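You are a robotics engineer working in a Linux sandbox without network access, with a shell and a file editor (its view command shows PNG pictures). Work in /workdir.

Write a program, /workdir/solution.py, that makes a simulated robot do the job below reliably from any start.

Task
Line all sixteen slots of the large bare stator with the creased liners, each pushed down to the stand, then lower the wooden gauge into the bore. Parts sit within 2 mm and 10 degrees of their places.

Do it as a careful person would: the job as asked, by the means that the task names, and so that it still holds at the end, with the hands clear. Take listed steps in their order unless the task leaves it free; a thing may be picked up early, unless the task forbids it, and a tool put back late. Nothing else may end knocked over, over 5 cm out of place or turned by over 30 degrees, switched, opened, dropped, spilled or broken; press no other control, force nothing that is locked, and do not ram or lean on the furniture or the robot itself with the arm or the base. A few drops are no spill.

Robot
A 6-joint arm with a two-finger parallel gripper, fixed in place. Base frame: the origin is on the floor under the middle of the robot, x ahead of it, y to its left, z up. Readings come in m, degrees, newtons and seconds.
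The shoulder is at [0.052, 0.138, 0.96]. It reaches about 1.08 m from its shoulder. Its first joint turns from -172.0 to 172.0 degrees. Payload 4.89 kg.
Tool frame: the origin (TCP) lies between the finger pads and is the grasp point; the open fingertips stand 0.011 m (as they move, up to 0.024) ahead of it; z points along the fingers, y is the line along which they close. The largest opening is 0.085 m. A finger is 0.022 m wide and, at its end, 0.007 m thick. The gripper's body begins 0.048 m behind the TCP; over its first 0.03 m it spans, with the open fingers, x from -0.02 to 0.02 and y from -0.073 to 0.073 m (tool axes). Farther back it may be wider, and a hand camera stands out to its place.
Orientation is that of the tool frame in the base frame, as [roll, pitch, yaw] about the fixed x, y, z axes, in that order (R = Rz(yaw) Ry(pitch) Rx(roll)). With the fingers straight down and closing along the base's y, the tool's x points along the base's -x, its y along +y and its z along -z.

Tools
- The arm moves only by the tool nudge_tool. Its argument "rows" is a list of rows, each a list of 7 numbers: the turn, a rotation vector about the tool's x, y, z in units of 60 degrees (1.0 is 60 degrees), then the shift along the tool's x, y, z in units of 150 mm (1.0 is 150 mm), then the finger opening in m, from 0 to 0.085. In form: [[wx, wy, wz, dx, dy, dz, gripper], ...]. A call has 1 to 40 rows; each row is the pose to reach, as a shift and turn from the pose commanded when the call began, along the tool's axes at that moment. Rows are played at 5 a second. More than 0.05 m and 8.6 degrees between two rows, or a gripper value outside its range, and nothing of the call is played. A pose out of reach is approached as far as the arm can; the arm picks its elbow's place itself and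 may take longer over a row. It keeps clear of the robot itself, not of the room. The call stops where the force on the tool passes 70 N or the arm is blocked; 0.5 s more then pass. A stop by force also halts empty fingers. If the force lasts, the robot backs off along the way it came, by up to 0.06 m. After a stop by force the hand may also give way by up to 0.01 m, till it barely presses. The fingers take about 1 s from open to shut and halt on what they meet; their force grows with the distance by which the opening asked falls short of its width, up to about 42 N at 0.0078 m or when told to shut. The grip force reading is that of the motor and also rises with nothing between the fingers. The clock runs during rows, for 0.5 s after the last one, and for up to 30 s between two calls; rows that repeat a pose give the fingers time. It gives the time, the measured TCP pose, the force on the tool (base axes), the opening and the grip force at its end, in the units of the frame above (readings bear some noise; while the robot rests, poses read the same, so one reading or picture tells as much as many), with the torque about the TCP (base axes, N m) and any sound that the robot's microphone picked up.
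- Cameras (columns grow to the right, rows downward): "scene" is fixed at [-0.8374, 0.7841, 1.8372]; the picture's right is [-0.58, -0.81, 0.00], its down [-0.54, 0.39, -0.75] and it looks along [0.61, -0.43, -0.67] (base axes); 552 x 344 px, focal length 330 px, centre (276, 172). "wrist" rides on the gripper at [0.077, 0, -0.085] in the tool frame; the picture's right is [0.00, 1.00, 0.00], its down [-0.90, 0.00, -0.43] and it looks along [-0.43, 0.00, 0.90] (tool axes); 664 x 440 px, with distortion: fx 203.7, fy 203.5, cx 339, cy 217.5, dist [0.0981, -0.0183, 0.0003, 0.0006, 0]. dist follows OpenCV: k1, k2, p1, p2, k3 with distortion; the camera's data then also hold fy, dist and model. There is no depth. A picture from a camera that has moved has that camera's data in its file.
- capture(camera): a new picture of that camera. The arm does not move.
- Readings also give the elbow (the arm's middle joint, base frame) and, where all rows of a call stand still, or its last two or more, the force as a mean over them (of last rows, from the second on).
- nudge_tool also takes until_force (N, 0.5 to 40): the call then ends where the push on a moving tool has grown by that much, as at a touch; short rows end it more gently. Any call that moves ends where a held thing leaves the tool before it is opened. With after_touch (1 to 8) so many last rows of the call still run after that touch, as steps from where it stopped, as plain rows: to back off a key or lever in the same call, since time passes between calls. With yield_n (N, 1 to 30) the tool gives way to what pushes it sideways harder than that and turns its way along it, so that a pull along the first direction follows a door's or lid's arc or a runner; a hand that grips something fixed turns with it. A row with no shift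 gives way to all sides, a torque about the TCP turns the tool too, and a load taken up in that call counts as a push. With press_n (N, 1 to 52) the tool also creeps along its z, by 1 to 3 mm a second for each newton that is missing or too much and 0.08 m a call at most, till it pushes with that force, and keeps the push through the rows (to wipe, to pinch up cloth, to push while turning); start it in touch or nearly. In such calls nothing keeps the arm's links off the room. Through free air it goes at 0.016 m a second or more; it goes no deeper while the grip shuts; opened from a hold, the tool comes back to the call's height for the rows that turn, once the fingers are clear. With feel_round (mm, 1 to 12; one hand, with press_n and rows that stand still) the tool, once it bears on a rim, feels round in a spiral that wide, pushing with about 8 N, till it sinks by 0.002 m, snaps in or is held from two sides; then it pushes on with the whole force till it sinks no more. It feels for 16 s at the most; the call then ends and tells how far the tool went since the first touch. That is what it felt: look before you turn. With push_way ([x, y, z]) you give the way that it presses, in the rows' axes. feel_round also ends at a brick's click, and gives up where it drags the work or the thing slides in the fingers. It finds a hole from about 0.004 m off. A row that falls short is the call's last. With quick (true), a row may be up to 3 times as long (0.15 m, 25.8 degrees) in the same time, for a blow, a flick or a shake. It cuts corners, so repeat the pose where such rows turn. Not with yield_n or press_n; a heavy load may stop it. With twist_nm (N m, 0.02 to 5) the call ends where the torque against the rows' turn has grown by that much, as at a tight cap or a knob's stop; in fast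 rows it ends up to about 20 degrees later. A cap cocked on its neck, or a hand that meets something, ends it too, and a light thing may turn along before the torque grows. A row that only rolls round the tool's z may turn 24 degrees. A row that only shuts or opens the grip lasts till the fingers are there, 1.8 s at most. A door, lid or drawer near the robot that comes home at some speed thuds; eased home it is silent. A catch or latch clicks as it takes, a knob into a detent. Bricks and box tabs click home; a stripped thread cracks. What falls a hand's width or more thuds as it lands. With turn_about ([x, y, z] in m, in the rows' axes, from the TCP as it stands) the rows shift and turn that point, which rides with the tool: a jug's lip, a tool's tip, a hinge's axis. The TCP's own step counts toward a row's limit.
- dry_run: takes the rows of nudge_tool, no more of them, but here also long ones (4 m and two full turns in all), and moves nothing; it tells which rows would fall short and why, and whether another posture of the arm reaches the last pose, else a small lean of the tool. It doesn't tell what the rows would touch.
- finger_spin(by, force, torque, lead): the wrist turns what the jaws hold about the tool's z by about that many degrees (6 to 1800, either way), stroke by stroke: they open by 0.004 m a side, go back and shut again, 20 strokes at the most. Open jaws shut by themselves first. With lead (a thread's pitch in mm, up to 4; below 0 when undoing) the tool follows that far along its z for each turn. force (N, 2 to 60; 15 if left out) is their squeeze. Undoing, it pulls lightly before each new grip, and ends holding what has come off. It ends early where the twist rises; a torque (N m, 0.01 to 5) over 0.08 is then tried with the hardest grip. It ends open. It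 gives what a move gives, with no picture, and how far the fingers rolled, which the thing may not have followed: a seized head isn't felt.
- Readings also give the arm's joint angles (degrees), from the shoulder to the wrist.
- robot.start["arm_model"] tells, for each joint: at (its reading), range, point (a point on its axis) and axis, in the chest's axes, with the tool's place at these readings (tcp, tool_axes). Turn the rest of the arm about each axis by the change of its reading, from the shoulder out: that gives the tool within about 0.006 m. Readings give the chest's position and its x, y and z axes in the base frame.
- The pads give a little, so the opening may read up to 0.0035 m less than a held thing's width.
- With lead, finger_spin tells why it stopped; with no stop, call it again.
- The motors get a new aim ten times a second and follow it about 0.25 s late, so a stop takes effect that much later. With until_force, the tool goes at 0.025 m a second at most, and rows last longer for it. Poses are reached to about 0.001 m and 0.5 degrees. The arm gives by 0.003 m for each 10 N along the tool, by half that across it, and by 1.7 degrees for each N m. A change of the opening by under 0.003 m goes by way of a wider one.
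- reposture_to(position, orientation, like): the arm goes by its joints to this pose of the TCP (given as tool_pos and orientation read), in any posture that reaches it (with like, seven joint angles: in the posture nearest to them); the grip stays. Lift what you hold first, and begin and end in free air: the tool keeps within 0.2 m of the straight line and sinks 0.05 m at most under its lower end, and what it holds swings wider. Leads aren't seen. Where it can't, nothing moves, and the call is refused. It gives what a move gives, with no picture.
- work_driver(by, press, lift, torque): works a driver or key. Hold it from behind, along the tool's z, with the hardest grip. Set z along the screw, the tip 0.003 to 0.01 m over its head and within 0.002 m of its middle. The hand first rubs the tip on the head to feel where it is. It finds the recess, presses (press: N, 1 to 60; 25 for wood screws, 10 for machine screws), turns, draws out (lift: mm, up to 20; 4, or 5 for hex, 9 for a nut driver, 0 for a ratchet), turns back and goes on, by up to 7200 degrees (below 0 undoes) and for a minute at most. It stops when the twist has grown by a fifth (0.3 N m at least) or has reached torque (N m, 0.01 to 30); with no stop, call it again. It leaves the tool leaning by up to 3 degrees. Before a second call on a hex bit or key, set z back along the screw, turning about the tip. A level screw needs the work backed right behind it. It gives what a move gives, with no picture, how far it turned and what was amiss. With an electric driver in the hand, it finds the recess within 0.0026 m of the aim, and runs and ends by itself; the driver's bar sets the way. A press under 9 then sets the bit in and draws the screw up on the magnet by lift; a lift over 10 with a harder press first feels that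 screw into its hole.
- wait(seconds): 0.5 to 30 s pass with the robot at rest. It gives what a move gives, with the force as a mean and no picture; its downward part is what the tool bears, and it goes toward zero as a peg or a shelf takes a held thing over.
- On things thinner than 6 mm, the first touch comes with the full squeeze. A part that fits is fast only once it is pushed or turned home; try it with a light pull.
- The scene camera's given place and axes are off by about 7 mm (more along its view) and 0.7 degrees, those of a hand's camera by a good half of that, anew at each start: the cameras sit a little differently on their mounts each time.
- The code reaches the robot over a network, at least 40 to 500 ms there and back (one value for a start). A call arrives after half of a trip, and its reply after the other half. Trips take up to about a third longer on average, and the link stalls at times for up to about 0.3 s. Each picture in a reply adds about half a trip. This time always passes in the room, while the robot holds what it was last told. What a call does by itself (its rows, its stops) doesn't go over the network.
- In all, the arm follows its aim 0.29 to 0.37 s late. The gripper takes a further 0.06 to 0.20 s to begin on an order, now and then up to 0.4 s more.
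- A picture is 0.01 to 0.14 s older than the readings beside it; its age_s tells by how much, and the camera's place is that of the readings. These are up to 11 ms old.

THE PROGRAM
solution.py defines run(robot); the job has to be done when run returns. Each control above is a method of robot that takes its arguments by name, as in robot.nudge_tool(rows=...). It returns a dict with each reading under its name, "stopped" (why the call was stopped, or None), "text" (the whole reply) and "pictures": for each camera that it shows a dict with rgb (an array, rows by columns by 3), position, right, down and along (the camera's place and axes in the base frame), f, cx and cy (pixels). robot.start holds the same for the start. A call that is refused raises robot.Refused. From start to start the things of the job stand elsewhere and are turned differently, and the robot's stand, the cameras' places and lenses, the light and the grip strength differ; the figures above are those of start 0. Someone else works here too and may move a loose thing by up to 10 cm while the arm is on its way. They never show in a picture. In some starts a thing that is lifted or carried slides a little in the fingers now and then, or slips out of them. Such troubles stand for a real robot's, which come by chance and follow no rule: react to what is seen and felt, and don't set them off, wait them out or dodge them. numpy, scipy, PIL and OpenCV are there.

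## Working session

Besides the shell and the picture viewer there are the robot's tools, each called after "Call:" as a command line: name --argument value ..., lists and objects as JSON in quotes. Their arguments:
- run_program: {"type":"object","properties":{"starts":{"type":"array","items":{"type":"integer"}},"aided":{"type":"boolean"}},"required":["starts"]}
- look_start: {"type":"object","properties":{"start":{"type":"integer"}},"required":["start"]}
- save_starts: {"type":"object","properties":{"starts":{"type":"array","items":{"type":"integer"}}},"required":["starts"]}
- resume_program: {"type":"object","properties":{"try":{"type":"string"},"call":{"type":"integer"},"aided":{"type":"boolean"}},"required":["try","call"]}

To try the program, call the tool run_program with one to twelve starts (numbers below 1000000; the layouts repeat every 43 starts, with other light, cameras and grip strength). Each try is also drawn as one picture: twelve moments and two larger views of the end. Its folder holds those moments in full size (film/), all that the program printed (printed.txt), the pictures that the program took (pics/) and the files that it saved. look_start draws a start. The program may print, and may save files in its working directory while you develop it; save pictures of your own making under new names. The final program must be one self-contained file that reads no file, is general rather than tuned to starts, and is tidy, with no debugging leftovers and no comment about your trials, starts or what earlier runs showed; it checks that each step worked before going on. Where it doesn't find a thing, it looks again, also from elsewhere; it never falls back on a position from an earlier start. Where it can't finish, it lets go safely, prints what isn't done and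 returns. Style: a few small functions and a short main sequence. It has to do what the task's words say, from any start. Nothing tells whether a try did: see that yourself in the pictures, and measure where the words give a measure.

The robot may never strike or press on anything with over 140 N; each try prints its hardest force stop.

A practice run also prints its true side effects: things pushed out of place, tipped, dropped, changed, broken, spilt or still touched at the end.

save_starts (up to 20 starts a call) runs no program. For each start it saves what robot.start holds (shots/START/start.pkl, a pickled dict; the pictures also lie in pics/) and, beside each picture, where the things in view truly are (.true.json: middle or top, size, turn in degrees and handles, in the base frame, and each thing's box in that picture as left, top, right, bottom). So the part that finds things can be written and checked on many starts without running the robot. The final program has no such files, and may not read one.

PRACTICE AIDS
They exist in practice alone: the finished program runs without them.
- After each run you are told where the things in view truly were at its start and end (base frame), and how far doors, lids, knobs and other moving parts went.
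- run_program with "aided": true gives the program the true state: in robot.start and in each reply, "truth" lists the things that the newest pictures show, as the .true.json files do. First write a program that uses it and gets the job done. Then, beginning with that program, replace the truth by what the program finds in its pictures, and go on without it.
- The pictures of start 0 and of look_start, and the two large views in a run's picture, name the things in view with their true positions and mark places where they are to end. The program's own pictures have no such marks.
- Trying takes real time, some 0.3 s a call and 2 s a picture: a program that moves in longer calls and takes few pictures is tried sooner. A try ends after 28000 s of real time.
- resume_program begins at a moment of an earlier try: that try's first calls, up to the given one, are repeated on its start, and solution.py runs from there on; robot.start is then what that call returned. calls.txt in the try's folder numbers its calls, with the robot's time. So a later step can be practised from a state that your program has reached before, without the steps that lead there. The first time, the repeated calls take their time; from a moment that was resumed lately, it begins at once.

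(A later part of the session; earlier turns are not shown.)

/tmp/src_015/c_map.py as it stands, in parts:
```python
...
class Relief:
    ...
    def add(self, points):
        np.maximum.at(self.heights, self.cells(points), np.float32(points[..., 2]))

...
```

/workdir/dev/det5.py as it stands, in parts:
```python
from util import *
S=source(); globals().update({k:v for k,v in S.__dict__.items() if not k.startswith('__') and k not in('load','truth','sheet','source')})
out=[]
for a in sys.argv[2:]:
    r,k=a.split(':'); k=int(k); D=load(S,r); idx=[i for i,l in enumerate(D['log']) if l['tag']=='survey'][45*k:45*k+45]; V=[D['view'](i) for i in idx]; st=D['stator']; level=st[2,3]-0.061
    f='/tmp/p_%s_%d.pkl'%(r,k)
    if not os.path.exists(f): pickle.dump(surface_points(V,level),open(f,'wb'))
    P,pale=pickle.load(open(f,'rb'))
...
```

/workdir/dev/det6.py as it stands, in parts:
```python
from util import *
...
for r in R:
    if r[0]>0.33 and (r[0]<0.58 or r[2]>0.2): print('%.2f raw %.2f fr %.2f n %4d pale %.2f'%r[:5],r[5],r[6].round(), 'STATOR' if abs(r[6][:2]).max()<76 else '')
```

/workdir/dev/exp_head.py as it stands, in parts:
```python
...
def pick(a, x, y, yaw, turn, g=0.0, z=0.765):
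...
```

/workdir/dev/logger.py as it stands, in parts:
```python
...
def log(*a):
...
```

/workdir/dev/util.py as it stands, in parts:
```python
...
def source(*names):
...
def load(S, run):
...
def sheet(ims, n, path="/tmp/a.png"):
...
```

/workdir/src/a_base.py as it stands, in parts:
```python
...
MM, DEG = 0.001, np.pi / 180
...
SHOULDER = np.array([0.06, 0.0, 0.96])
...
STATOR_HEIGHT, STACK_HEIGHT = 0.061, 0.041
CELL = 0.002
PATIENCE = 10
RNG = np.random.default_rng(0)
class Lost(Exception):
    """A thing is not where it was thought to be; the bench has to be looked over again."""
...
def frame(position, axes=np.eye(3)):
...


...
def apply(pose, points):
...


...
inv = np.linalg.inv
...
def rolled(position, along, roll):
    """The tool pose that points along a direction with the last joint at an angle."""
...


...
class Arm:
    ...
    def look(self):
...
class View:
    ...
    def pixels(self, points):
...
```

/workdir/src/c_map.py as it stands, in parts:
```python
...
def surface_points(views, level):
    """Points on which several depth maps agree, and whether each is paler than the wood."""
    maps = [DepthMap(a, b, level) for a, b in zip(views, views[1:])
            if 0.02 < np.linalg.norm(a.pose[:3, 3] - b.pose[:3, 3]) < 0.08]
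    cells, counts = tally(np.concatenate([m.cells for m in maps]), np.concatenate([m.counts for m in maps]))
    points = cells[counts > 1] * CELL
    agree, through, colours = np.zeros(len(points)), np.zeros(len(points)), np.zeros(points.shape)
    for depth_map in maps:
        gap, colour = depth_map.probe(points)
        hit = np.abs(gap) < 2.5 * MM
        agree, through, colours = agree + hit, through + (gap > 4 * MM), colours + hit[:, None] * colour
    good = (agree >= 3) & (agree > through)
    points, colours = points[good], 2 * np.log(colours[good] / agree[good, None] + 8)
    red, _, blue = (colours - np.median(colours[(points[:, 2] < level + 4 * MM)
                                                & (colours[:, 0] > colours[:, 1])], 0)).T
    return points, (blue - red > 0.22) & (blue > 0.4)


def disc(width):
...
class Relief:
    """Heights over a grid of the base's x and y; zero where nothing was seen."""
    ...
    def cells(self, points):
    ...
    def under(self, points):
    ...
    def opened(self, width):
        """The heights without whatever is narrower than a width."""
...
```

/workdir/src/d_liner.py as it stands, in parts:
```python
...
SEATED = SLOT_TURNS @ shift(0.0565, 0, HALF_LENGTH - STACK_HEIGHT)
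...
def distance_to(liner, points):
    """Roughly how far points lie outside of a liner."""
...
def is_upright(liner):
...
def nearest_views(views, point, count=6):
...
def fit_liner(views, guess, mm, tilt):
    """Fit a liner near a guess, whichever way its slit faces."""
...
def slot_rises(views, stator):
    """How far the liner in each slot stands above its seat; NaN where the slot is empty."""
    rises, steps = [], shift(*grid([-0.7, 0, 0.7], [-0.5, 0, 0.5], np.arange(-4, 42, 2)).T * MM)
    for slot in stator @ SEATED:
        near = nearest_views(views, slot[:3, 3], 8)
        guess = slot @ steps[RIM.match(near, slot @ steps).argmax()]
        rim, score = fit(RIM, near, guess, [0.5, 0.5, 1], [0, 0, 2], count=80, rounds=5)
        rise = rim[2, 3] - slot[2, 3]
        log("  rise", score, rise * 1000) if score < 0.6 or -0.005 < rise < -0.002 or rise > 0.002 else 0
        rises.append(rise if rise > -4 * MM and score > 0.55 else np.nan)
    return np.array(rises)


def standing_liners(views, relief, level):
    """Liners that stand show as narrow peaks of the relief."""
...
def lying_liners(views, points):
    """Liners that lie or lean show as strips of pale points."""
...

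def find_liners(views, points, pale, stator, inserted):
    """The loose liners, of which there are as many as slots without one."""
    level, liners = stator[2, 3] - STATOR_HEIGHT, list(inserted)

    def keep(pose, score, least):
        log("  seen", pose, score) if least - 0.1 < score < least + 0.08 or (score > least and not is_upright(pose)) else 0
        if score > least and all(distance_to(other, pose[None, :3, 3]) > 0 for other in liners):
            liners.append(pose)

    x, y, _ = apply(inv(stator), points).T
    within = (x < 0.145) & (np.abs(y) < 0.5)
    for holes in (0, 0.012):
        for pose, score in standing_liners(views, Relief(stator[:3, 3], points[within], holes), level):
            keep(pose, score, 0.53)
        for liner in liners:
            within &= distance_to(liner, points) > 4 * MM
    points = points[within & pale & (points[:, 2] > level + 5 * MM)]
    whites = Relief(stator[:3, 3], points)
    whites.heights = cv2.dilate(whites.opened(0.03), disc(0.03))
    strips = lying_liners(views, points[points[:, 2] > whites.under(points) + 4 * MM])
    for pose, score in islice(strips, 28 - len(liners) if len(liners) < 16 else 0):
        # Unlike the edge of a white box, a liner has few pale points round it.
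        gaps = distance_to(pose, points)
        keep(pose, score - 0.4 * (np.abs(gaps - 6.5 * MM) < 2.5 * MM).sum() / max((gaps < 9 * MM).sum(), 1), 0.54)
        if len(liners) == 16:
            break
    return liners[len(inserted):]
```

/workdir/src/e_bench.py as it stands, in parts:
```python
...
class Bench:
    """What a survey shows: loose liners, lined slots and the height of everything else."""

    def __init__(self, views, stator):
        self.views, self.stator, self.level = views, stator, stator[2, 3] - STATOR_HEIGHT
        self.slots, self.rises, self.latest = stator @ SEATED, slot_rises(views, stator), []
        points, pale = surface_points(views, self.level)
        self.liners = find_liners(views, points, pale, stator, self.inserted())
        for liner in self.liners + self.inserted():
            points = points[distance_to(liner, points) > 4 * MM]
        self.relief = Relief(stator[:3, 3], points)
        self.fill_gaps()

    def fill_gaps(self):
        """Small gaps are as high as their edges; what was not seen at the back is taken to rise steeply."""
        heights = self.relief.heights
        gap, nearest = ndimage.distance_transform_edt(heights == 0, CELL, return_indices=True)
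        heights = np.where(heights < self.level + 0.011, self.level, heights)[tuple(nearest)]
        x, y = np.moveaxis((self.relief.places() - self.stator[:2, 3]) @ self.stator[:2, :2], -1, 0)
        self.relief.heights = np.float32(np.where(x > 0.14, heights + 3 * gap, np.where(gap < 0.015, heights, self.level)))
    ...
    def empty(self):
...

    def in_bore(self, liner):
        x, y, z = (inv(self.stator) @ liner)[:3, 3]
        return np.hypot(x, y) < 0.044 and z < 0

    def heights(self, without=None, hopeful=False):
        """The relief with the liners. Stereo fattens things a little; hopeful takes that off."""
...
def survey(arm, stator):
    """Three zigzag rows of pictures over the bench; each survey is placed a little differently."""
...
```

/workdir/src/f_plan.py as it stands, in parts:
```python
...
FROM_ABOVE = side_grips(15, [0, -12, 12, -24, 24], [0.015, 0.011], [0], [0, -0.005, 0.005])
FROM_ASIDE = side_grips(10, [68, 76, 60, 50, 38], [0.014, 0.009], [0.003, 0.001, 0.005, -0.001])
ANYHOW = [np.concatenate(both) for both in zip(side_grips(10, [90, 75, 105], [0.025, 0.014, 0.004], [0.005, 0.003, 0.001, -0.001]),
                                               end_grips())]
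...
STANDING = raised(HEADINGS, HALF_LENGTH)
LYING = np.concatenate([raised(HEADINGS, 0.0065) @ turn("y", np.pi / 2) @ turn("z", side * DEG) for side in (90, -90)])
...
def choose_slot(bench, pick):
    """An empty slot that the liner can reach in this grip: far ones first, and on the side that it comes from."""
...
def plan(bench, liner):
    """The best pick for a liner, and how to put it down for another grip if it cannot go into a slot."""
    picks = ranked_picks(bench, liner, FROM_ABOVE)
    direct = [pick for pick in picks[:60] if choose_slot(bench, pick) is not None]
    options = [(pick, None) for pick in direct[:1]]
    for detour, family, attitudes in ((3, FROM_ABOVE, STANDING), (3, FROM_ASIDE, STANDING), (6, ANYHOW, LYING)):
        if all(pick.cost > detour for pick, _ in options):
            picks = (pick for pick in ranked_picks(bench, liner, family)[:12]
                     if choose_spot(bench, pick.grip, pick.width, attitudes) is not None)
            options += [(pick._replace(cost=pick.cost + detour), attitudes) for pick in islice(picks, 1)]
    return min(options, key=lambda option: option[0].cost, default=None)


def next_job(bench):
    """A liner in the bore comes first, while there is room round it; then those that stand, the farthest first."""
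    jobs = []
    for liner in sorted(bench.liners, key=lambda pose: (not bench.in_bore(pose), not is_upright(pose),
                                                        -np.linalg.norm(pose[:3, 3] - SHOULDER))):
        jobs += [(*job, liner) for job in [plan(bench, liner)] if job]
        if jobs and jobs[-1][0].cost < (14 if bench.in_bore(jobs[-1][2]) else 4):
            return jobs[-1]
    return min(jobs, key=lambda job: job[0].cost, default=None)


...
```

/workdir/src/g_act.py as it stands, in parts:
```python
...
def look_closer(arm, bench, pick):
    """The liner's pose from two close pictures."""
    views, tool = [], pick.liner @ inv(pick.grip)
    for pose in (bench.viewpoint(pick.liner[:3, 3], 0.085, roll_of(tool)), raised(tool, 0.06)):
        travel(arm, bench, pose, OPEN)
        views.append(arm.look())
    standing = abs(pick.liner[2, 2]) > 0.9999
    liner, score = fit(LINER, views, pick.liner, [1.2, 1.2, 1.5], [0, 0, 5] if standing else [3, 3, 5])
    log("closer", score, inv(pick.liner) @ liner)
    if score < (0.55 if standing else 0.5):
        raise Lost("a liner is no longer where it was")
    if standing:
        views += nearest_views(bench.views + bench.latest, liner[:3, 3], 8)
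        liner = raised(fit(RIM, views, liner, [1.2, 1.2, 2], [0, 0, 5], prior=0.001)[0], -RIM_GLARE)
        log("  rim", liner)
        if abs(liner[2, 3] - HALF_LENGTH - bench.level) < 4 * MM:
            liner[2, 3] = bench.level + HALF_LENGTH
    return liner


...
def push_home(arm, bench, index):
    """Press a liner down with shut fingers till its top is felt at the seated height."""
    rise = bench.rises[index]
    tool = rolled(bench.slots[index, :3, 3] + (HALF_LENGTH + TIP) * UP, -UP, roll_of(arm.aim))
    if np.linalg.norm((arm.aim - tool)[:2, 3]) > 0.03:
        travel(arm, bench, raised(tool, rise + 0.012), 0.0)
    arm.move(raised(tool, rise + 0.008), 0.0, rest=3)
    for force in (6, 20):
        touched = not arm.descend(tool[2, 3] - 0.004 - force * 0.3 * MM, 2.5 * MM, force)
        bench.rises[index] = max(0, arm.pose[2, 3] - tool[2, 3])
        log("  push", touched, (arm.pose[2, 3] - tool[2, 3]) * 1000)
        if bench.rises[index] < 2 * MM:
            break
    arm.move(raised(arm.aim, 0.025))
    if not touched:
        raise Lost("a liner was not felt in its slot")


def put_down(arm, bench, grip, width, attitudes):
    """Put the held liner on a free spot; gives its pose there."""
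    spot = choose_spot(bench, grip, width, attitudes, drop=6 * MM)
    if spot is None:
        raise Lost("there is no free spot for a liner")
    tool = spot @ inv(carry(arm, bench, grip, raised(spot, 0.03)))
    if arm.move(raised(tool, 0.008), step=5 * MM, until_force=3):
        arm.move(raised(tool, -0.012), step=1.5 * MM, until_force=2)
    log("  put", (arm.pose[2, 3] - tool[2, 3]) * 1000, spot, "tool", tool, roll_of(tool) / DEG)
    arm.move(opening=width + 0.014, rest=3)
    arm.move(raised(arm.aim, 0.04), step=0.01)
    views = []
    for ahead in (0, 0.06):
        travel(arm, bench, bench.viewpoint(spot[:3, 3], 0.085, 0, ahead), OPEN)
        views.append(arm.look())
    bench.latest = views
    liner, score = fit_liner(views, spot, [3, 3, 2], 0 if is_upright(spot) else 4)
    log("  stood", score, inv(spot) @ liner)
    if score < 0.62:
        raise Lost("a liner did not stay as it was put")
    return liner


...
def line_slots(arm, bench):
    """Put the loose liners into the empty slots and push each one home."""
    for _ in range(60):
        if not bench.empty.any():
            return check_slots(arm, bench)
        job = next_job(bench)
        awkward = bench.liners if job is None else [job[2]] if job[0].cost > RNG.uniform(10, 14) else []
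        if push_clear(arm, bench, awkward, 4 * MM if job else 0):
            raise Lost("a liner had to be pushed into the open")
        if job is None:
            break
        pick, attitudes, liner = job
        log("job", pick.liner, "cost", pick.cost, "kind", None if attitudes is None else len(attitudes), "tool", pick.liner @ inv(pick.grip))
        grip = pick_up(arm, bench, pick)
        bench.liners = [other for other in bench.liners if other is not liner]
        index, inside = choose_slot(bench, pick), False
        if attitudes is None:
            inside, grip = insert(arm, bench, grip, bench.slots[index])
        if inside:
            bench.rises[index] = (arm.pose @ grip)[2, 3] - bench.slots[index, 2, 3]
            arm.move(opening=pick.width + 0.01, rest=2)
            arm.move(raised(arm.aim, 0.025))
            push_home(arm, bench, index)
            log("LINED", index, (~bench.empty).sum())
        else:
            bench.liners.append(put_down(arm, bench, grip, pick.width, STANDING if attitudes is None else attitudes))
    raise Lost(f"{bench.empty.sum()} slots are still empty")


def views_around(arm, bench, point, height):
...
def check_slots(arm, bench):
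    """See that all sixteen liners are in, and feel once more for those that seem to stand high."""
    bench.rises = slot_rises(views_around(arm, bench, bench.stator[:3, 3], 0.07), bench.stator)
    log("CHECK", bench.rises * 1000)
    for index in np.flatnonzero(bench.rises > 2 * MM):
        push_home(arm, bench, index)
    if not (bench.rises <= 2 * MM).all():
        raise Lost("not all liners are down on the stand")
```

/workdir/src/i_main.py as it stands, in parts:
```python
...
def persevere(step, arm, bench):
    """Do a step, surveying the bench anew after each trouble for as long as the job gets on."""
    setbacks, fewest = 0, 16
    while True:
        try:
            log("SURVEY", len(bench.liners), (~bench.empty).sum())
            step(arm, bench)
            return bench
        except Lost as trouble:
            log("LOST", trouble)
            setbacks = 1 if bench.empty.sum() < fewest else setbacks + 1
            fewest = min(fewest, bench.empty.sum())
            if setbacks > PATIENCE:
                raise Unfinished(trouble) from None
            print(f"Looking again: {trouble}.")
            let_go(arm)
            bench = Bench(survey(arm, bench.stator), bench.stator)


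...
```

View /tmp/b.png

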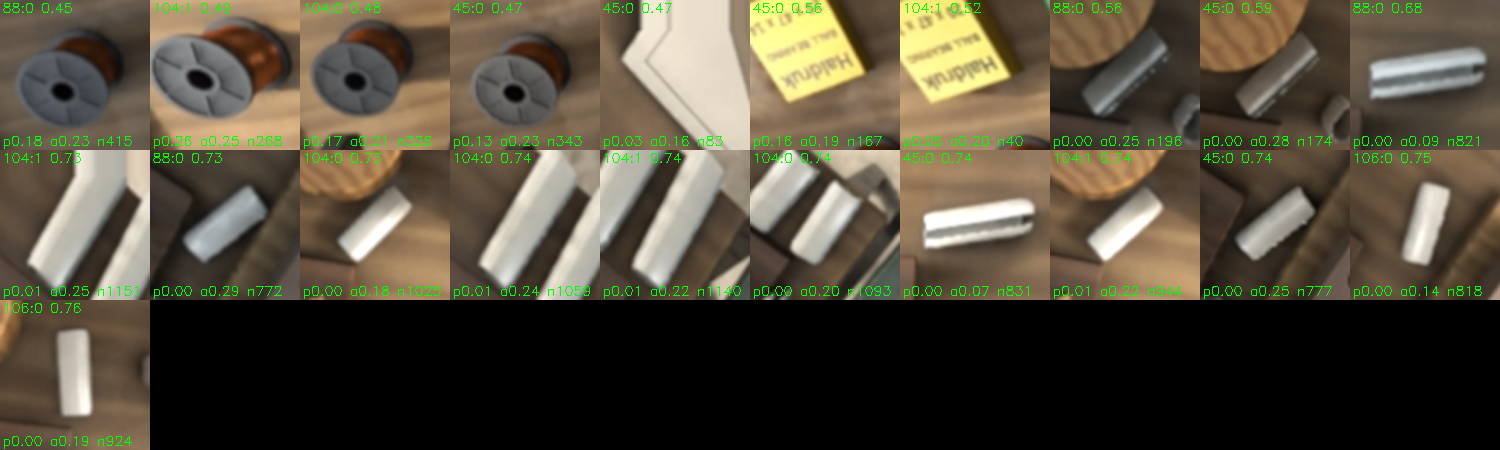

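```bash
cd /workdir/dev; ls -la ../runs/031*/log.pkl | awk '{print $5/1e6, $9}'; /usr/bin/time -v timeout 150 python3 det7.py /tmp/e3.pkl 025_start47:0 2>&1 | grep "Elapsed\|Maximum res\|Error\|Exit"; timeout 300 python3 det5.py /tmp/d3.pkl 031_start121:0 031_start97:0 031_start94:0; sed -i "s#^O=pickle.*; R=#O=pickle.load(open('/tmp/d3.pkl','rb')); R=#; s/r\[0\]>0.33 and//" det6.py; timeout 60 python3 det6.py
```

```text
977.176 ../runs/031_start104/log.pkl
54.5382 ../runs/031_start106/log.pkl
70.5419 ../runs/031_start108/log.pkl
52.001 ../runs/031_start120/log.pkl
419.541 ../runs/031_start121/log.pkl
132.5 ../runs/031_start94/log.pkl
159.731 ../runs/031_start97/log.pkl
70.0412 ../runs/031_start98/log.pkl
0.14 raw 0.38 fr 0.60 n  109 pale 0.54 031_start97:0 [ 119. -319.  -15.] 
0.15 raw 0.38 fr 0.59 n  111 pale 0.53 031_start97:0 [ 119. -319.  -15.] 
0.24 raw 0.43 fr 0.46 n  441 pale 0.00 031_start94:0 [-52.  22. -23.] STATOR
0.25 raw 0.41 fr 0.38 n   93 pale 0.00 031_start121:0 [  2. 405. -38.] 
0.26 raw 0.41 fr 0.36 n   96 pale 0.00 031_start121:0 [  2. 405. -38.] 
0.27 raw 0.40 fr 0.32 n  102 pale 0.57 031_start121:0 [ 119. -319.  -13.] 
0.27 raw 0.40 fr 0.32 n  102 pale 0.57 031_start121:0 [ 119. -319.  -14.] 
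0.27 raw 0.40 fr 0.33 n  375 pale 0.59 031_start94:0 [-155. -311.  -38.] 
0.27 raw 0.40 fr 0.33 n  375 pale 0.59 031_start94:0 [-155. -311.  -38.] 
0.29 raw 0.39 fr 0.24 n   28 pale 0.00 031_start94:0 [ -2. 421. -35.] 
0.29 raw 0.49 fr 0.49 n  485 pale 0.00 031_start121:0 [-40.  39. -24.] STATOR
0.30 raw 0.39 fr 0.23 n  185 pale 0.00 031_start121:0 [-84. 430. -39.] 
0.30 raw 0.49 fr 0.48 n  373 pale 0.00 031_start121:0 [-52. -22. -23.] STATOR
0.30 raw 0.49 fr 0.46 n  523 pale 0.00 031_start97:0 [-22.  52. -24.] STATOR
0.31 raw 0.40 fr 0.23 n  257 pale 0.00 031_start121:0 [-77. 390. -40.] 
0.31 raw 0.44 fr 0.32 n  287 pale 0.63 031_start97:0 [-155. -311.  -36.] 
0.32 raw 0.40 fr 0.20 n  257 pale 0.00 031_start121:0 [-77. 389. -39.] 
0.32 raw 0.44 fr 0.30 n  289 pale 0.61 031_start97:0 [-154. -311.  -39.] 
0.34 raw 0.47 fr 0.33 n  319 pale 0.60 031_start121:0 [-154. -311.  -38.] 
0.34 raw 0.47 fr 0.33 n  319 pale 0.60 031_start121:0 [-154. -311.  -38.] 
0.34 raw 0.43 fr 0.22 n   18 pale 0.00 031_start97:0 [ -3. 434. -35.] 
0.36 raw 0.54 fr 0.47 n  354 pale 0.00 031_start121:0 [ 52.  21. -24.] STATOR
0.38 raw 0.56 fr 0.45 n  345 pale 0.00 031_start97:0 [ 40.  40. -24.] STATOR
0.54 raw 0.55 fr 0.02 n  307 pale 0.51 031_start94:0 [ -14. -306.  -34.] 
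0.54 raw 0.55 fr 0.02 n  307 pale 0.51 031_start94:0 [ -14. -306.  -34.] 
0.57 raw 0.57 fr 0.00 n  182 pale 0.32 031_start94:0 [   8. -269.  -34.] 
0.57 raw 0.57 fr 0.00 n  190 pale 0.31 031_start94:0 [   8. -269.  -34.] 
```

```bash
cd /workdir; python3 - <<'E'
import re
def sub(path, old, new):
    s = open(path).read(); assert s.count(old) == 1, (path, old, s.count(old)); open(path, "w").write(s.replace(old, new))
sub("src/c_map.py", '''    red, _, blue = (colours - np.median(colours[(points[:, 2] < level + 4 * MM)
                                                & (colours[:, 0] > colours[:, 1])], 0)).T
    return points, (blue - red > 0.22) & (blue > 0.4)''',
'''    wood = np.median(colours[(points[:, 2] < level + 4 * MM) & (colours[:, 0] > colours[:, 1])], 0)
    red, green, blue = (colours - wood).T
    return points, (blue - red > 0.22) & (blue > green) & (blue > 0.4)''')
sub("src/d_liner.py", "score > 0.55 else np.nan", "score > 0.48 else np.nan")
s = open("src/d_liner.py").read()
i = s.index("def find_liners(")
s = s[:i] + '''def crowding(liner, points):
    """A mark against a supposed liner: unlike the edge of a box, a true one has few points round it."""
    gaps = distance_to(liner, points)
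    return 0.4 * (np.abs(gaps - 6.5 * MM) < 2.5 * MM).sum() / max((gaps < 9 * MM).sum(), 1)


def find_liners(views, points, pale, stator, inserted):
    """The loose liners, of which there are as many as slots without one."""
    level, liners = stator[2, 3] - STATOR_HEIGHT, list(inserted)

    def keep(pose, score, least):
        log("  seen", pose, score) if least - 0.06 < score < least + 0.1 or (score > least and not is_upright(pose)) else 0
        if score > least and all(distance_to(other, pose[None, :3, 3]) > 0 for other in liners):
            liners.append(pose)

    x, y, _ = apply(inv(stator), points).T
    within = (x < 0.145) & (np.abs(y) < 0.5)
    for holes in (0, 0.012):
        for pose, score in standing_liners(views, Relief(stator[:3, 3], points[within], holes), level):
            keep(pose, score - crowding(pose, points[within & (points[:, 2] > pose[2, 3] - 5 * MM)]), 0.47)
        for liner in liners:
            within &= distance_to(liner, points) > 4 * MM
    points, strips = points[within & pale & (points[:, 2] > level + 5 * MM)], []
    whites = Relief(stator[:3, 3], points)
    whites.heights = cv2.dilate(whites.opened(0.03), disc(0.03))
    for pose, score in islice(lying_liners(views, points[points[:, 2] > whites.under(points) + 4 * MM]),
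                              28 - len(liners) if len(liners) < 16 else 0):
        strips.append((pose, score - crowding(pose, points)))
        keep(*strips[-1], 0.62)
        if len(liners) == 16:
            break
    for pose, score in sorted(strips, key=lambda strip: -strip[1]):
        if len(liners) < 16:
            keep(pose, score, 0.51)
    return liners[len(inserted):]


'''
open("src/d_liner.py", "w").write(s)

sub("src/e_bench.py", '''    """What a survey shows: loose liners, lined slots and the height of everything else."""

    def __init__(self, views, stator):
        self.views, self.stator, self.level = views, stator, stator[2, 3] - STATOR_HEIGHT
        self.slots, self.rises, self.latest = stator @ SEATED, slot_rises(views, stator), []
''', '''    """What a survey shows: loose liners, lined slots and the height of everything else.

    Slots in which a liner has been felt at its seat count as lined, however they look.
    """

    def __init__(self, views, stator, felt=()):
        self.views, self.stator, self.level = views, stator, stator[2, 3] - STATOR_HEIGHT
        self.slots, self.rises, self.felt = stator @ SEATED, slot_rises(views, stator), set(felt)
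        self.rises[list(felt)] = 0
        self.set_down = []
''')
sub("src/g_act.py", "bench.views + bench.latest", "bench.views")
sub("src/g_act.py", "    bench.latest = views\n", "")
sub("src/g_act.py", '''    if score < 0.62:
        raise Lost("a liner did not stay as it was put")
    return liner
''', '''    if score < 0.57:
        raise Lost("a liner did not stay as it was put")
    return liner
''')
E
grep -n "latest" src/*.py
```

```text
(no output)
```

```bash
cd /workdir; cat > dev/sub.py <<'E'
def sub(path, old, new):
    path = "/workdir/" + path
    s = open(path).read(); assert s.count(old) == 1, (path, old, s.count(old)); open(path, "w").write(s.replace(old, new))
E
cd dev; python3 - <<'E'
from sub import sub
sub("src/e_bench.py", "        self.set_down = []\n", "        self.set_down, self.latest_views = [], []\n")
sub("src/g_act.py", "nearest_views(bench.views, liner[:3, 3], 8)", "nearest_views(bench.views + bench.latest_views, liner[:3, 3], 8)")
sub("src/g_act.py", "    liner, score = fit_liner(views, spot,", "    bench.latest_views = views\n    liner, score = fit_liner(views, spot,")
sub("src/g_act.py", "if score < (0.55 if standing else 0.5):", "if score < 0.47:")
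sub("src/g_act.py", '''    rise = bench.rises[index]
    tool = rolled(''', '''    rise = np.nan_to_num(bench.rises[index], nan=0.02)
    bench.felt.discard(index)
    tool = rolled(''')
sub("src/g_act.py", '''    if not touched:
        raise Lost("a liner was not felt in its slot")
''', '''    if not touched:
        raise Lost("a liner was not felt in its slot")
    if bench.rises[index] < 2 * MM:
        bench.felt.add(index)
''')
sub("src/g_act.py", '''    """See that all sixteen liners are in, and feel once more for those that seem to stand high."""''',
 '''    """See that all sixteen liners are in, and feel for those that are unclear or seem to stand high."""''')
sub("src/g_act.py", '''    for index in np.flatnonzero(bench.rises > 2 * MM):
        push_home(arm, bench, index)
    if not (bench.rises <= 2 * MM).all():
        raise Lost("not all liners are down on the stand")
''', '''    for index in range(16):
        if index not in bench.felt or not bench.rises[index] < 2 * MM:
            push_home(arm, bench, index)
    if len(bench.felt) < 16:
        raise Lost("not all liners are down on the stand")
''')
sub("src/g_act.py", '''    for _ in range(60):
        if not bench.empty.any():
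            return check_slots(arm, bench)
        job = next_job(bench)''', '''    while len(bench.set_down) < 5:
        if not bench.empty.any():
            return check_slots(arm, bench)
        job = next_job(bench)''')
sub("src/g_act.py", '''            log("LINED", index, (~bench.empty).sum())
        else:
            bench.liners.append(put_down(arm, bench, grip, pick.width, STANDING if attitudes is None else attitudes))
''', '''            log("LINED", index, (~bench.empty).sum())
            bench.set_down = []
        else:
            bench.set_down.append(put_down(arm, bench, grip, pick.width, STANDING if attitudes is None else attitudes))
            bench.liners.append(bench.set_down[-1])
''')
sub("src/f_plan.py", '''    direct = [pick for pick in picks[:60] if choose_slot(bench, pick) is not None]
    options = [(pick, None) for pick in direct[:1]]
    for detour, family, attitudes in ((3, FROM_ABOVE, STANDING), (3, FROM_ASIDE, STANDING), (6, ANYHOW, LYING)):
        if all(pick.cost > detour for pick, _ in options):
''', '''    direct = (pick for pick in picks[:400] if choose_slot(bench, pick) is not None)
    options = [(pick, None) for pick in islice(direct, 1)]
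    well_placed = is_upright(liner) and any(liner is other for other in bench.set_down)
    for detour, family, attitudes in ((3, FROM_ABOVE, STANDING), (3, FROM_ASIDE, STANDING), (6, ANYHOW, LYING)):
        if not well_placed and all(pick.cost > detour for pick, _ in options):
''')
sub("src/f_plan.py", '''    """A liner in the bore comes first, while there is room round it; then those that stand, the farthest first."""
    jobs = []
    for liner in sorted(bench.liners, key=lambda pose: (not bench.in_bore(pose), not is_upright(pose),
                                                        -np.linalg.norm(pose[:3, 3] - SHOULDER))):
        jobs += [(*job, liner) for job in [plan(bench, liner)] if job]
        if jobs and jobs[-1][0].cost < (14 if bench.in_bore(jobs[-1][2]) else 4):
''', '''    """A liner on or in the stator comes first, while there is room round it; then those that stand, far ones first."""
    jobs = []
    for liner in sorted(bench.liners, key=lambda pose: (not bench.on_stator(pose), not is_upright(pose),
                                                        -np.linalg.norm(pose[:3, 3] - SHOULDER))):
        jobs += [(*job, liner) for job in [plan(bench, liner)] if job]
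        if jobs and jobs[-1][0].cost < (14 if bench.on_stator(jobs[-1][2]) else 4):
''')
sub("src/e_bench.py", '''    def in_bore(self, liner):
        x, y, z = (inv(self.stator) @ liner)[:3, 3]
        return np.hypot(x, y) < 0.044 and z < 0
''', '''    def on_stator(self, liner):
        return np.abs((inv(self.stator) @ liner)[:2, 3]).max() < 0.075

    def in_bore(self, liner):
        x, y, z = (inv(self.stator) @ liner)[:3, 3]
        return np.hypot(x, y) < 0.044 and z < 0
''')
sub("src/i_main.py", "bench = Bench(survey(arm, bench.stator), bench.stator)", "bench = Bench(survey(arm, bench.stator), bench.stator, bench.felt)")
sub("src/a_base.py", "PATIENCE = 10", "PATIENCE = 8")
E
cat build.sh; cat > det9.py <<'E'
from util import *
S=source(); S.log=lambda *a: print('     ',a[0],(np.linalg.inv(st)@a[1])[:3,3].round(3)*1000,'U' if abs(a[1][2,2])>0.99 else 'L','%.2f'%a[2]) if a[0]=='  seen' else 0
for a in sys.argv[1:]:
    r,k=a.split(':'); k=int(k); D=load(S,r); idx=[i for i,l in enumerate(D['log']) if l['tag']=='survey'][45*k:45*k+45]; V=[D['view'](i) for i in idx]; st=D['stator']; del D
    t=time.time(); b=S.Bench(V,st); print(a,len(b.liners),'+',(~b.empty).sum(),'%.0fs'%(time.time()-t),flush=True)
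E
(timeout 400 python3 det9.py 025_start45:0 026_start88:0 018_start21:0 031_start94:1 025_start47:1 > /tmp/s1.log 2>&1 &); timeout 400 python3 det9.py 031_start97:0 031_start121:0 031_start121:2 031_start104:1 ; sleep 20; cat /tmp/s1.log
```

```text
cd /workdir; cat src/*.py dev/logger.py > solution.py; echo "DROPS[0] = ${1:-0}" >> solution.py; python3 -c "import solution"
        seen [ 86. 158. -55.] L 0.81
        seen [ 18. 129. -54.] L 0.80
031_start97:0 16 + 0 53s
        seen [ -35. -121.  -53.] L 0.81
        seen [-105.  262.  -54.] L 0.73
031_start121:0 16 + 0 53s
        seen [ -35. -121.  -53.] L 0.81
        seen [-106.  262.  -54.] L 0.79
031_start121:2 3 + 13 77s
        seen [-224.  208.  -54.] L 0.72
        seen [-226.  239.  -53.] L 0.74
        seen [  19. -225.  -53.] L 0.74
        seen [  19. -225.  -53.] L 0.74
        seen [-226.  239.  -53.] L 0.74
        seen [-224.  208.  -54.] L 0.72
        seen [-141. -442.  -42.] L 0.51
031_start104:1 12 + 3 63s
        seen [-11. 111. -53.] L 0.74
        seen [-199. -109.  -49.] L 0.74
        seen [  29. -231.  -49.] L 0.59
        seen [-11. 111. -53.] L 0.74
        seen [-199. -109.  -49.] L 0.74
        seen [  29. -231.  -49.] L 0.59
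025_start45:0 16 + 0 66s
        seen [-10. 111. -53.] L 0.73
        seen [-200. -108.  -49.] L 0.68
        seen [-10. 111. -53.] L 0.73
        seen [-200. -108.  -49.] L 0.68
        seen [  27. -233.  -50.] L 0.56
026_start88:0 16 + 0 61s
        seen [  -1. -270.  -34.] U 0.53
        seen [-190.  235.  -52.] L 0.73
        seen [ 17. 116. -39.] L 0.72
        seen [-43. 267. -49.] L 0.70
018_start21:0 16 + 0 59s
        seen [-113. -107.  -53.] L 0.74
        seen [-228. -182.  -50.] L 0.71
031_start94:1 9 + 7 63s
```

```bash
cd /workdir/dev; cat /tmp/s1.log | tail -4; python3 - <<'E'
import pickle
for r,n in (('031_start104',700),('031_start121',800)):
    f='/workdir/runs/%s/log.pkl'%r; D=pickle.load(open(f,'rb')); D['log']=D['log'][:n]; pickle.dump(D,open(f,'wb')); del D
E
cat > det10.py <<'E'
from util import *
S=source(); globals().update({k:v for k,v in S.__dict__.items() if not k.startswith('__') and k not in('load','truth','sheet','source')})
O=pickle.load(open('/tmp/d1.pkl','rb'))
for a in ('031_start104:0','031_start104:1'):
    print(a,[(tuple(int(v) for v in o[1]*1000),round(o[2],2)) for o in O if o[0]==a and o[2]>0.42])
D=load(S,'031_start104'); st=D['stator']
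print(apply(inv(st),np.array([[.6477,.5912,.766]])))
ims=[]
for i in (65,66):
    v=D['view'](i); im=v.rgb[:,:,::-1].copy(); c=v.pixels(np.array([[.6477,.5912,.766]]))[0]; cv2.circle(im,(int(c[0]),int(c[1])),30,(0,255,0)); ims.append(im)
sheet(ims,2)
E
timeout 100 python3 det10.py
```

```text
018_start21:0 16 + 0 59s
        seen [-113. -107.  -53.] L 0.74
        seen [-228. -182.  -50.] L 0.71
031_start94:1 9 + 7 63s
031_start104:0 [((-162, 243, -34), 0.66), ((-109, 258, -33), 0.66), ((-221, 88, -34), 0.68), ((-26, 171, -19), 0.65), ((28, 198, -33), 0.67), ((-150, 17, -34), 0.67), ((-228, -76, -33), 0.67), ((-225, -152, -34), 0.69), ((79, 135, -33), 0.64), ((-177, -253, -34), 0.65), ((-126, -226, -34), 0.67), ((117, -6, -34), 0.64), ((-155, -311, -37), 0.44), ((108, -284, -34), 0.61), ((-155, -309, -37), 0.43)]
031_start104:1 [((-162, 243, -33), 0.64), ((-109, 257, -33), 0.68), ((-221, 88, -34), 0.69), ((-26, 170, -20), 0.65), ((-150, 17, -35), 0.63), ((-228, -76, -34), 0.66), ((-225, -153, -34), 0.67), ((-178, -253, -34), 0.63), ((-126, -226, -35), 0.64), ((-154, -311, -36), 0.42), ((-84, -444, -37), 0.43), ((-154, -310, -35), 0.42), ((-84, -442, -37), 0.42), ((-89, -450, -38), 0.43)]
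[[ 0.11 -0.28 -0.03]]
```

View /tmp/a.png

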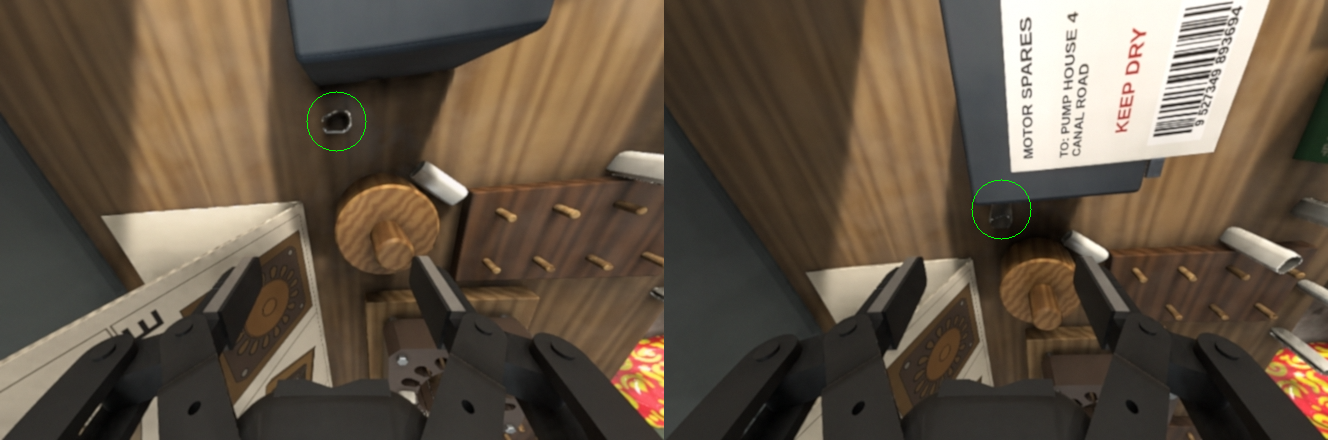

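```bash
cd /workdir/dev; grep -n "SURVEY\|job <\[64[5-9]\|job <\[65" ../runs/031_start104/log.txt | cut -c1-100 | head -40; cat > det11.py <<'E'
from util import *
S=source(); globals().update({k:v for k,v in S.__dict__.items() if not k.startswith('__') and k not in('load','truth','sheet','source')})
D=load(S,'031_start104'); st=D['stator']; ims=[]; c=np.array([.6477,.5912,.766])
for k in (0,1):
    P,pale=pickle.load(open('/tmp/p_031_start104_%d.pkl'%k,'rb'))
    R=Relief(st[:3,3],P); i,j=R.cells(c)
    h=R.heights[i-40:i+40,j-40:j+40]; ims.append(cv2.resize(cv2.applyColorMap(np.uint8(np.clip((h-0.73)*2000,0,255)),cv2.COLORMAP_JET),(200,200),interpolation=0))
    idx=[i for i,l in enumerate(D['log']) if l['tag']=='survey'][45*k:45*k+45]; V=[D['view'](i) for i in idx]
    for w in nearest_views(V,c):
        p=w.pixels(c[None])[0]; im=cv2.getRectSubPix(np.ascontiguousarray(w.rgb[:,:,::-1]),(100,100),(float(p[0]),float(p[1]))); ims.append(cv2.resize(np.uint8(np.sqrt(im*255.)),(200,200),interpolation=cv2.INTER_CUBIC))
    print(fit_liner(nearest_views(V,c),frame(c),[2.5,2.5,2],0)[1])
sheet(ims,7)
E
timeout 100 python3 det11.py
```

```text
10:c114 p56 SURVEY 16 0
38:c194 p65 job <[647.7 591.2 766.4] z[0. 0. 1.] x[-0.57 -0.82  0.  ]> cost 0.236 kind None tool <[6
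48:c293 p112 SURVEY 12 1
85:c455 p171 SURVEY 13 1
86:c455 p171 job <[646.8 591.2 767.6] z[0. 0. 1.] x[-0.58 -0.81  0.  ]> cost 0.281 kind None tool <[
334:c1062 p329 SURVEY 12 2
569:c1629 p467 SURVEY 12 2
759:c2112 p585 SURVEY 6 9
808:c2273 p644 SURVEY 6 9
1005:c2747 p775 SURVEY 6 10
1083:c3031 p851 SURVEY 4 9
1151:c3225 p917 SURVEY 3 9
1255:c3500 p1001 SURVEY 3 10
1279:c3600 p1048 SURVEY 3 11
2417:c6109 p1626 SURVEY 3 10
3859:c9188 p2353 SURVEY 3 11
0.6132649809364114
0.6295225548895631
```

View /tmp/a.png

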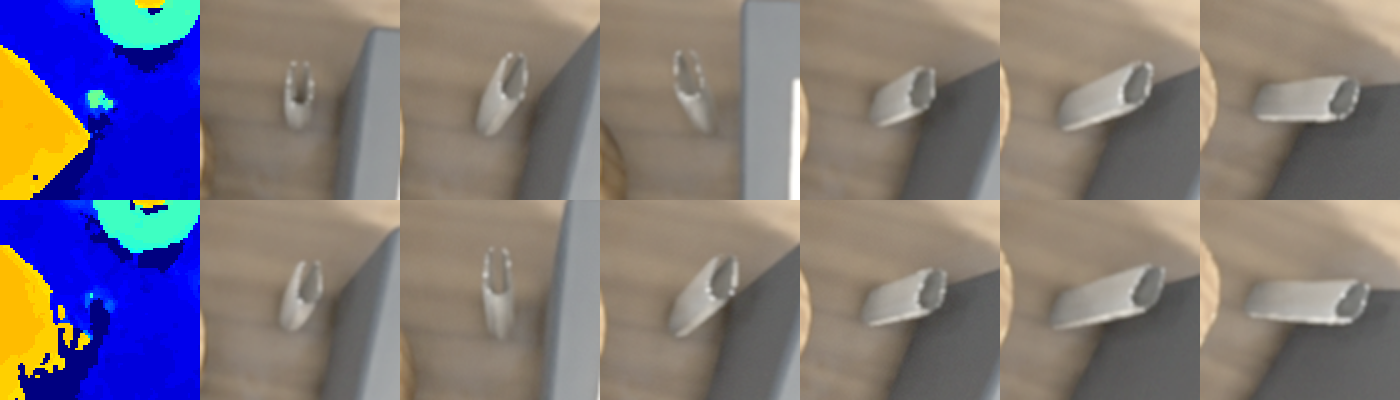

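```bash
cd /workdir/dev; python3 - <<'E'
from sub import sub
sub("src/d_liner.py", "keep(pose, score, 0.51)", "keep(pose, score, 0.53)")
E
cd ..; sh dev/build.sh; echo "PATIENCE = 5" >> solution.py
```

```text
(no output)
```

Call:
run_program --starts '[104,121,131,155]'

```text
start 104: the program ran to its end; ended at 1699 s after 1114 calls; force stops 0; side effects: none; picture: runs/032_start104/film.png
truly, at the start (base frame, m): creased slot liner middle [0.25, 0.877, 0.765], turned 30.0 degrees; creased slot liner middle [0.23, 0.819, 0.779], turned 1.0 degrees; creased slot liner middle [0.11, 0.822, 0.765], turned -125.0 degrees; creased slot liner middle [0.331, 0.869, 0.765], turned -52.0 degrees; creased slot liner middle [0.041, 0.727, 0.746], turned -44.0 degrees; creased slot liner middle [0.261, 0.501, 0.765], turned -147.0 degrees; creased slot liner middle [0.083, 0.774, 0.765], turned 45.0 degrees; creased slot liner middle [0.064, 0.705, 0.746], turned -51.0 degrees; creased slot liner middle [0.422, 0.411, 0.765], turned 124.0 degrees; creased slot liner middle [0.457, 0.794, 0.765], turned -113.0 degrees; creased slot liner middle [0.15, 0.623, 0.765], turned -112.0 degrees; creased slot liner middle [0.251, 0.623, 0.765], turned 30.0 degrees; creased slot liner middle [0.317, 0.449, 0.765], turned 8.0 degrees; creased slot liner middle [0.647, 0.591, 0.765], turned -129.0 degrees; creased slot liner middle [0.542, 0.571, 0.746], turned -82.0 degrees; creased slot liner middle [0.44, 0.467, 0.765], turned -72.0 degrees
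truly, at the end (base frame, m): creased slot liner middle [0.318, 0.694, 0.785], turned -158.0 degrees; creased slot liner middle [0.348, 0.768, 0.785], turned 111.0 degrees; creased slot liner middle [0.33, 0.757, 0.785], turned 135.0 degrees; creased slot liner middle [0.37, 0.773, 0.785], turned 89.0 degrees; creased slot liner middle [0.33, 0.676, 0.785], turned -134.0 degrees; creased slot liner middle [0.422, 0.695, 0.785], turned -22.0 degrees; creased slot liner middle [0.391, 0.768, 0.785], turned 68.0 degrees; creased slot liner middle [0.348, 0.664, 0.785], turned -113.0 degrees; creased slot liner middle [0.41, 0.677, 0.785], turned -44.0 degrees; creased slot liner middle [0.41, 0.756, 0.785], turned 45.0 degrees; creased slot liner middle [0.318, 0.738, 0.785], turned 157.0 degrees; creased slot liner middle [0.313, 0.717, 0.785], turned 180.0 degrees; creased slot liner middle [0.391, 0.664, 0.785], turned -68.0 degrees; creased slot liner middle [0.422, 0.738, 0.785], turned 23.0 degrees; creased slot liner middle [0.37, 0.66, 0.785], turned -90.0 degrees; creased slot liner middle [0.427, 0.716, 0.785], turned 0.0 degrees
Looking again: something slipped out of the fingers.
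Looking again: something slipped out of the fingers.
Looking again: something slipped out of the fingers.
Looking again: a grip on a liner failed.
All sixteen slots are lined and the gauge is in the bore.

start 121: the program ran to its end; ended at 1084 s after 607 calls; force stops 0; side effects: none; picture: runs/032_start121/film.png
truly, at the start (base frame, m): creased slot liner middle [0.211, 0.768, 0.765], turned -1.0 degrees; creased slot liner middle [0.354, 0.568, 0.765], turned 163.0 degrees; creased slot liner middle [0.216, 0.792, 0.746], turned 62.0 degrees; creased slot liner middle [0.278, 0.844, 0.765], turned -148.0 degrees; creased slot liner middle [0.381, 0.512, 0.765], turned 94.0 degrees; creased slot liner middle [0.601, 0.606, 0.765], turned -145.0 degrees; creased slot liner middle [0.181, 0.696, 0.779], turned 87.0 degrees; creased slot liner middle [0.258, 0.611, 0.765], turned -163.0 degrees; creased slot liner middle [0.605, 0.396, 0.765], turned -138.0 degrees; creased slot liner middle [0.612, 0.522, 0.779], turned 44.0 degrees; creased slot liner middle [0.429, 0.549, 0.765], turned -28.0 degrees; creased slot liner middle [0.602, 0.451, 0.765], turned -47.0 degrees; creased slot liner middle [0.401, 0.461, 0.765], turned 126.0 degrees; creased slot liner middle [0.351, 0.636, 0.765], turned -148.0 degrees; creased slot liner middle [0.611, 0.645, 0.765], turned 71.0 degrees; creased slot liner middle [0.537, 0.57, 0.746], turned 132.0 degrees
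truly, at the end (base frame, m): creased slot liner middle [0.454, 0.733, 0.785], turned 113.0 degrees; creased slot liner middle [0.419, 0.681, 0.785], turned 180.0 degrees; creased slot liner middle [0.436, 0.641, 0.785], turned -134.0 degrees; creased slot liner middle [0.476, 0.738, 0.785], turned 90.0 degrees; creased slot liner middle [0.454, 0.629, 0.785], turned -112.0 degrees; creased slot liner middle [0.516, 0.721, 0.785], turned 46.0 degrees; creased slot liner middle [0.497, 0.733, 0.785], turned 66.0 degrees; creased slot liner middle [0.424, 0.702, 0.785], turned 159.0 degrees; creased slot liner middle [0.516, 0.641, 0.785], turned -46.0 degrees; creased slot liner middle [0.532, 0.681, 0.785], turned 0.0 degrees; creased slot liner middle [0.498, 0.629, 0.785], turned -68.0 degrees; creased slot liner middle [0.528, 0.659, 0.785], turned -23.0 degrees; creased slot liner middle [0.476, 0.625, 0.785], turned -89.0 degrees; creased slot liner middle [0.436, 0.721, 0.785], turned 135.0 degrees; creased slot liner middle [0.528, 0.702, 0.785], turned 23.0 degrees; creased slot liner middle [0.424, 0.659, 0.785], turned -158.0 degrees
All sixteen slots are lined and the gauge is in the bore.

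start 131: the program ran to its end; ended at 1483 s after 939 calls; force stops 0; side effects: none; picture: runs/032_start131/film.png
truly, at the start (base frame, m): creased slot liner middle [0.213, 0.658, 0.765], turned 55.0 degrees; creased slot liner middle [0.154, 0.696, 0.765], turned -168.0 degrees; creased slot liner middle [0.297, 0.631, 0.765], turned 92.0 degrees; creased slot liner middle [0.26, 0.779, 0.765], turned 36.0 degrees; creased slot liner middle [0.251, 0.739, 0.765], turned -171.0 degrees; creased slot liner middle [0.25, 0.917, 0.765], turned -26.0 degrees; creased slot liner middle [0.319, 0.822, 0.746], turned 114.0 degrees; creased slot liner middle [0.336, 0.944, 0.765], turned 152.0 degrees; creased slot liner middle [0.606, 0.569, 0.765], turned -151.0 degrees; creased slot liner middle [0.347, 0.598, 0.765], turned 180.0 degrees; creased slot liner middle [0.341, 0.534, 0.75], turned -129.0 degrees; creased slot liner middle [0.304, 0.891, 0.765], turned -37.0 degrees; creased slot liner middle [0.589, 0.607, 0.749], turned 94.0 degrees; creased slot liner middle [0.433, 0.395, 0.765], turned -170.0 degrees; creased slot liner middle [0.25, 0.587, 0.765], turned -76.0 degrees; creased slot liner middle [0.582, 0.526, 0.765], turned 143.0 degrees
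truly, at the end (base frame, m): creased slot liner middle [0.349, 0.752, 0.785], turned 180.0 degrees; creased slot liner middle [0.353, 0.773, 0.785], turned 157.0 degrees; creased slot liner middle [0.353, 0.73, 0.785], turned -157.0 degrees; creased slot liner middle [0.384, 0.804, 0.785], turned 112.0 degrees; creased slot liner middle [0.365, 0.791, 0.785], turned 135.0 degrees; creased slot liner middle [0.445, 0.792, 0.785], turned 45.0 degrees; creased slot liner middle [0.405, 0.695, 0.785], turned -91.0 degrees; creased slot liner middle [0.405, 0.808, 0.785], turned 89.0 degrees; creased slot liner middle [0.462, 0.752, 0.785], turned 0.0 degrees; creased slot liner middle [0.457, 0.73, 0.785], turned -22.0 degrees; creased slot liner middle [0.384, 0.7, 0.785], turned -112.0 degrees; creased slot liner middle [0.457, 0.773, 0.785], turned 22.0 degrees; creased slot liner middle [0.427, 0.699, 0.785], turned -68.0 degrees; creased slot liner middle [0.445, 0.712, 0.785], turned -45.0 degrees; creased slot liner middle [0.365, 0.712, 0.785], turned -135.0 degrees; creased slot liner middle [0.427, 0.804, 0.785], turned 68.0 degrees
Looking again: a liner had to be pushed into the open.
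Looking again: a liner had to be pushed into the open.
Looking again: a liner had to be pushed into the open.
All sixteen slots are lined and the gauge is in the bore.

start 155: the program ran to its end; ended at 1321 s after 652 calls; force stops 0; side effects: none; picture: runs/032_start155/film.png
truly, at the start (base frame, m): creased slot liner middle [0.248, 0.529, 0.765], turned 139.0 degrees; creased slot liner middle [0.235, 0.479, 0.765], turned -1.0 degrees; creased slot liner middle [0.15, 0.566, 0.75], turned 64.0 degrees; creased slot liner middle [0.22, 0.503, 0.746], turned 168.0 degrees; creased slot liner middle [0.083, 0.643, 0.779], turned 84.0 degrees; creased slot liner middle [0.275, 0.463, 0.765], turned -120.0 degrees; creased slot liner middle [0.047, 0.563, 0.765], turned -22.0 degrees; creased slot liner middle [0.267, 0.741, 0.765], turned -1.0 degrees; creased slot liner middle [0.198, 0.554, 0.765], turned -109.0 degrees; creased slot liner middle [0.291, 0.32, 0.765], turned -137.0 degrees; creased slot liner middle [0.421, 0.467, 0.779], turned -6.0 degrees; creased slot liner middle [0.247, 0.398, 0.749], turned 96.0 degrees; creased slot liner middle [0.183, 0.463, 0.765], turned -97.0 degrees; creased slot liner middle [0.412, 0.324, 0.765], turned -35.0 degrees; creased slot liner middle [0.564, 0.462, 0.765], turned -158.0 degrees; creased slot liner middle [0.142, 0.518, 0.75], turned -177.0 degrees
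truly, at the end (base frame, m): creased slot liner middle [0.282, 0.632, 0.785], turned 158.0 degrees; creased slot liner middle [0.278, 0.61, 0.785], turned 180.0 degrees; creased slot liner middle [0.334, 0.554, 0.785], turned -90.0 degrees; creased slot liner middle [0.313, 0.558, 0.785], turned -113.0 degrees; creased slot liner middle [0.334, 0.667, 0.785], turned 89.0 degrees; creased slot liner middle [0.391, 0.61, 0.785], turned -1.0 degrees; creased slot liner middle [0.356, 0.662, 0.785], turned 67.0 degrees; creased slot liner middle [0.313, 0.662, 0.785], turned 112.0 degrees; creased slot liner middle [0.295, 0.65, 0.785], turned 135.0 degrees; creased slot liner middle [0.374, 0.57, 0.785], turned -45.0 degrees; creased slot liner middle [0.374, 0.65, 0.785], turned 45.0 degrees; creased slot liner middle [0.294, 0.57, 0.785], turned -134.0 degrees; creased slot liner middle [0.282, 0.589, 0.785], turned -157.0 degrees; creased slot liner middle [0.387, 0.589, 0.785], turned -22.0 degrees; creased slot liner middle [0.387, 0.632, 0.785], turned 22.0 degrees; creased slot liner middle [0.356, 0.558, 0.785], turned -68.0 degrees
All sixteen slots are lined and the gauge is in the bore.
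```

```bash
cd /workdir; python3 dev/stat.py 032 | cut -c1-900; grep -h "CHECK\|push " runs/032_*/log.txt | grep -v "push True -\?0\.[0-9]*$" | cut -c1-200
```

```text
032_start104  [S16+0] i !<c148 p61: something slipped out of the fin> [S15+1] i i i i i i i i i isi i ^Ltp !<c569 p147: something slipped out of the fin> [S4+12] i ^Ltp i ^Ltp !<c773 p210: something slipped out of the fin> [S2+14] ^Lt<c879 p257: a grip on a liner failed> [S2+14] ^Ltp i ^Ltsp i [C-2.9..-0.0] [S0+16] G G (c1114 p331 cpu 377)
032_start121  [S16+0] i i i i i i i i i i i i i i ^Ltp i _Lp ^Ltp i [C-2.6..-0.4] [S0+16] G G (c607 p131 cpu 99)
032_start131  [S16+0] i i i i i i i i i i i i i ^Ltp i SWEEP<c474 p103: a liner had to be pushed into th> [S2+14] SWEEP<c574 p148: a liner had to be pushed into th> [S2+14] _Lp ^Ltp i SWEEP<c754 p205: a liner had to be pushed into th> [S1+15] ^Ltp i [C-2.8..-2.0] [S0+16] G G (c939 p271 cpu 289)
032_start155  [S16+0] i i i i i i i i i i i i ^Ltp i ^Ltsp i ^Ltp i ^Ltsp i [C-2.4..-0.1] [S0+16] G! G (c652 p137 cpu 119)
c1082 p322 CHECK [-0.25 -0.03 -0.35 -1.86 -1.03 -1.91 -2.13 -1.11 -2.53 -1.94 -2.41 -2.65 -2.85 -2.2  -0.97 -2.08]
c576 p122 CHECK [-2.08 -1.98 -0.59 -1.83 -1.81 -2.19 -0.42 -0.83 -2.08 -2.32 -1.85 -2.56 -2.1  -2.53 -2.2  -2.14]
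c908 p262 CHECK [-2.29 -2.22 -2.39 -2.03 -2.58 -2.5  -2.45 -2.62 -2.57 -2.28 -2.04 -2.61 -2.78 -2.57 -2.23 -1.98]
c620 p128 CHECK [-1.8  -0.37 -0.1  -1.71 -1.7  -2.05 -2.34 -0.77 -0.29 -1.58 -1.85 -2.07 -2.25 -2.4  -2.11 -0.66]
```

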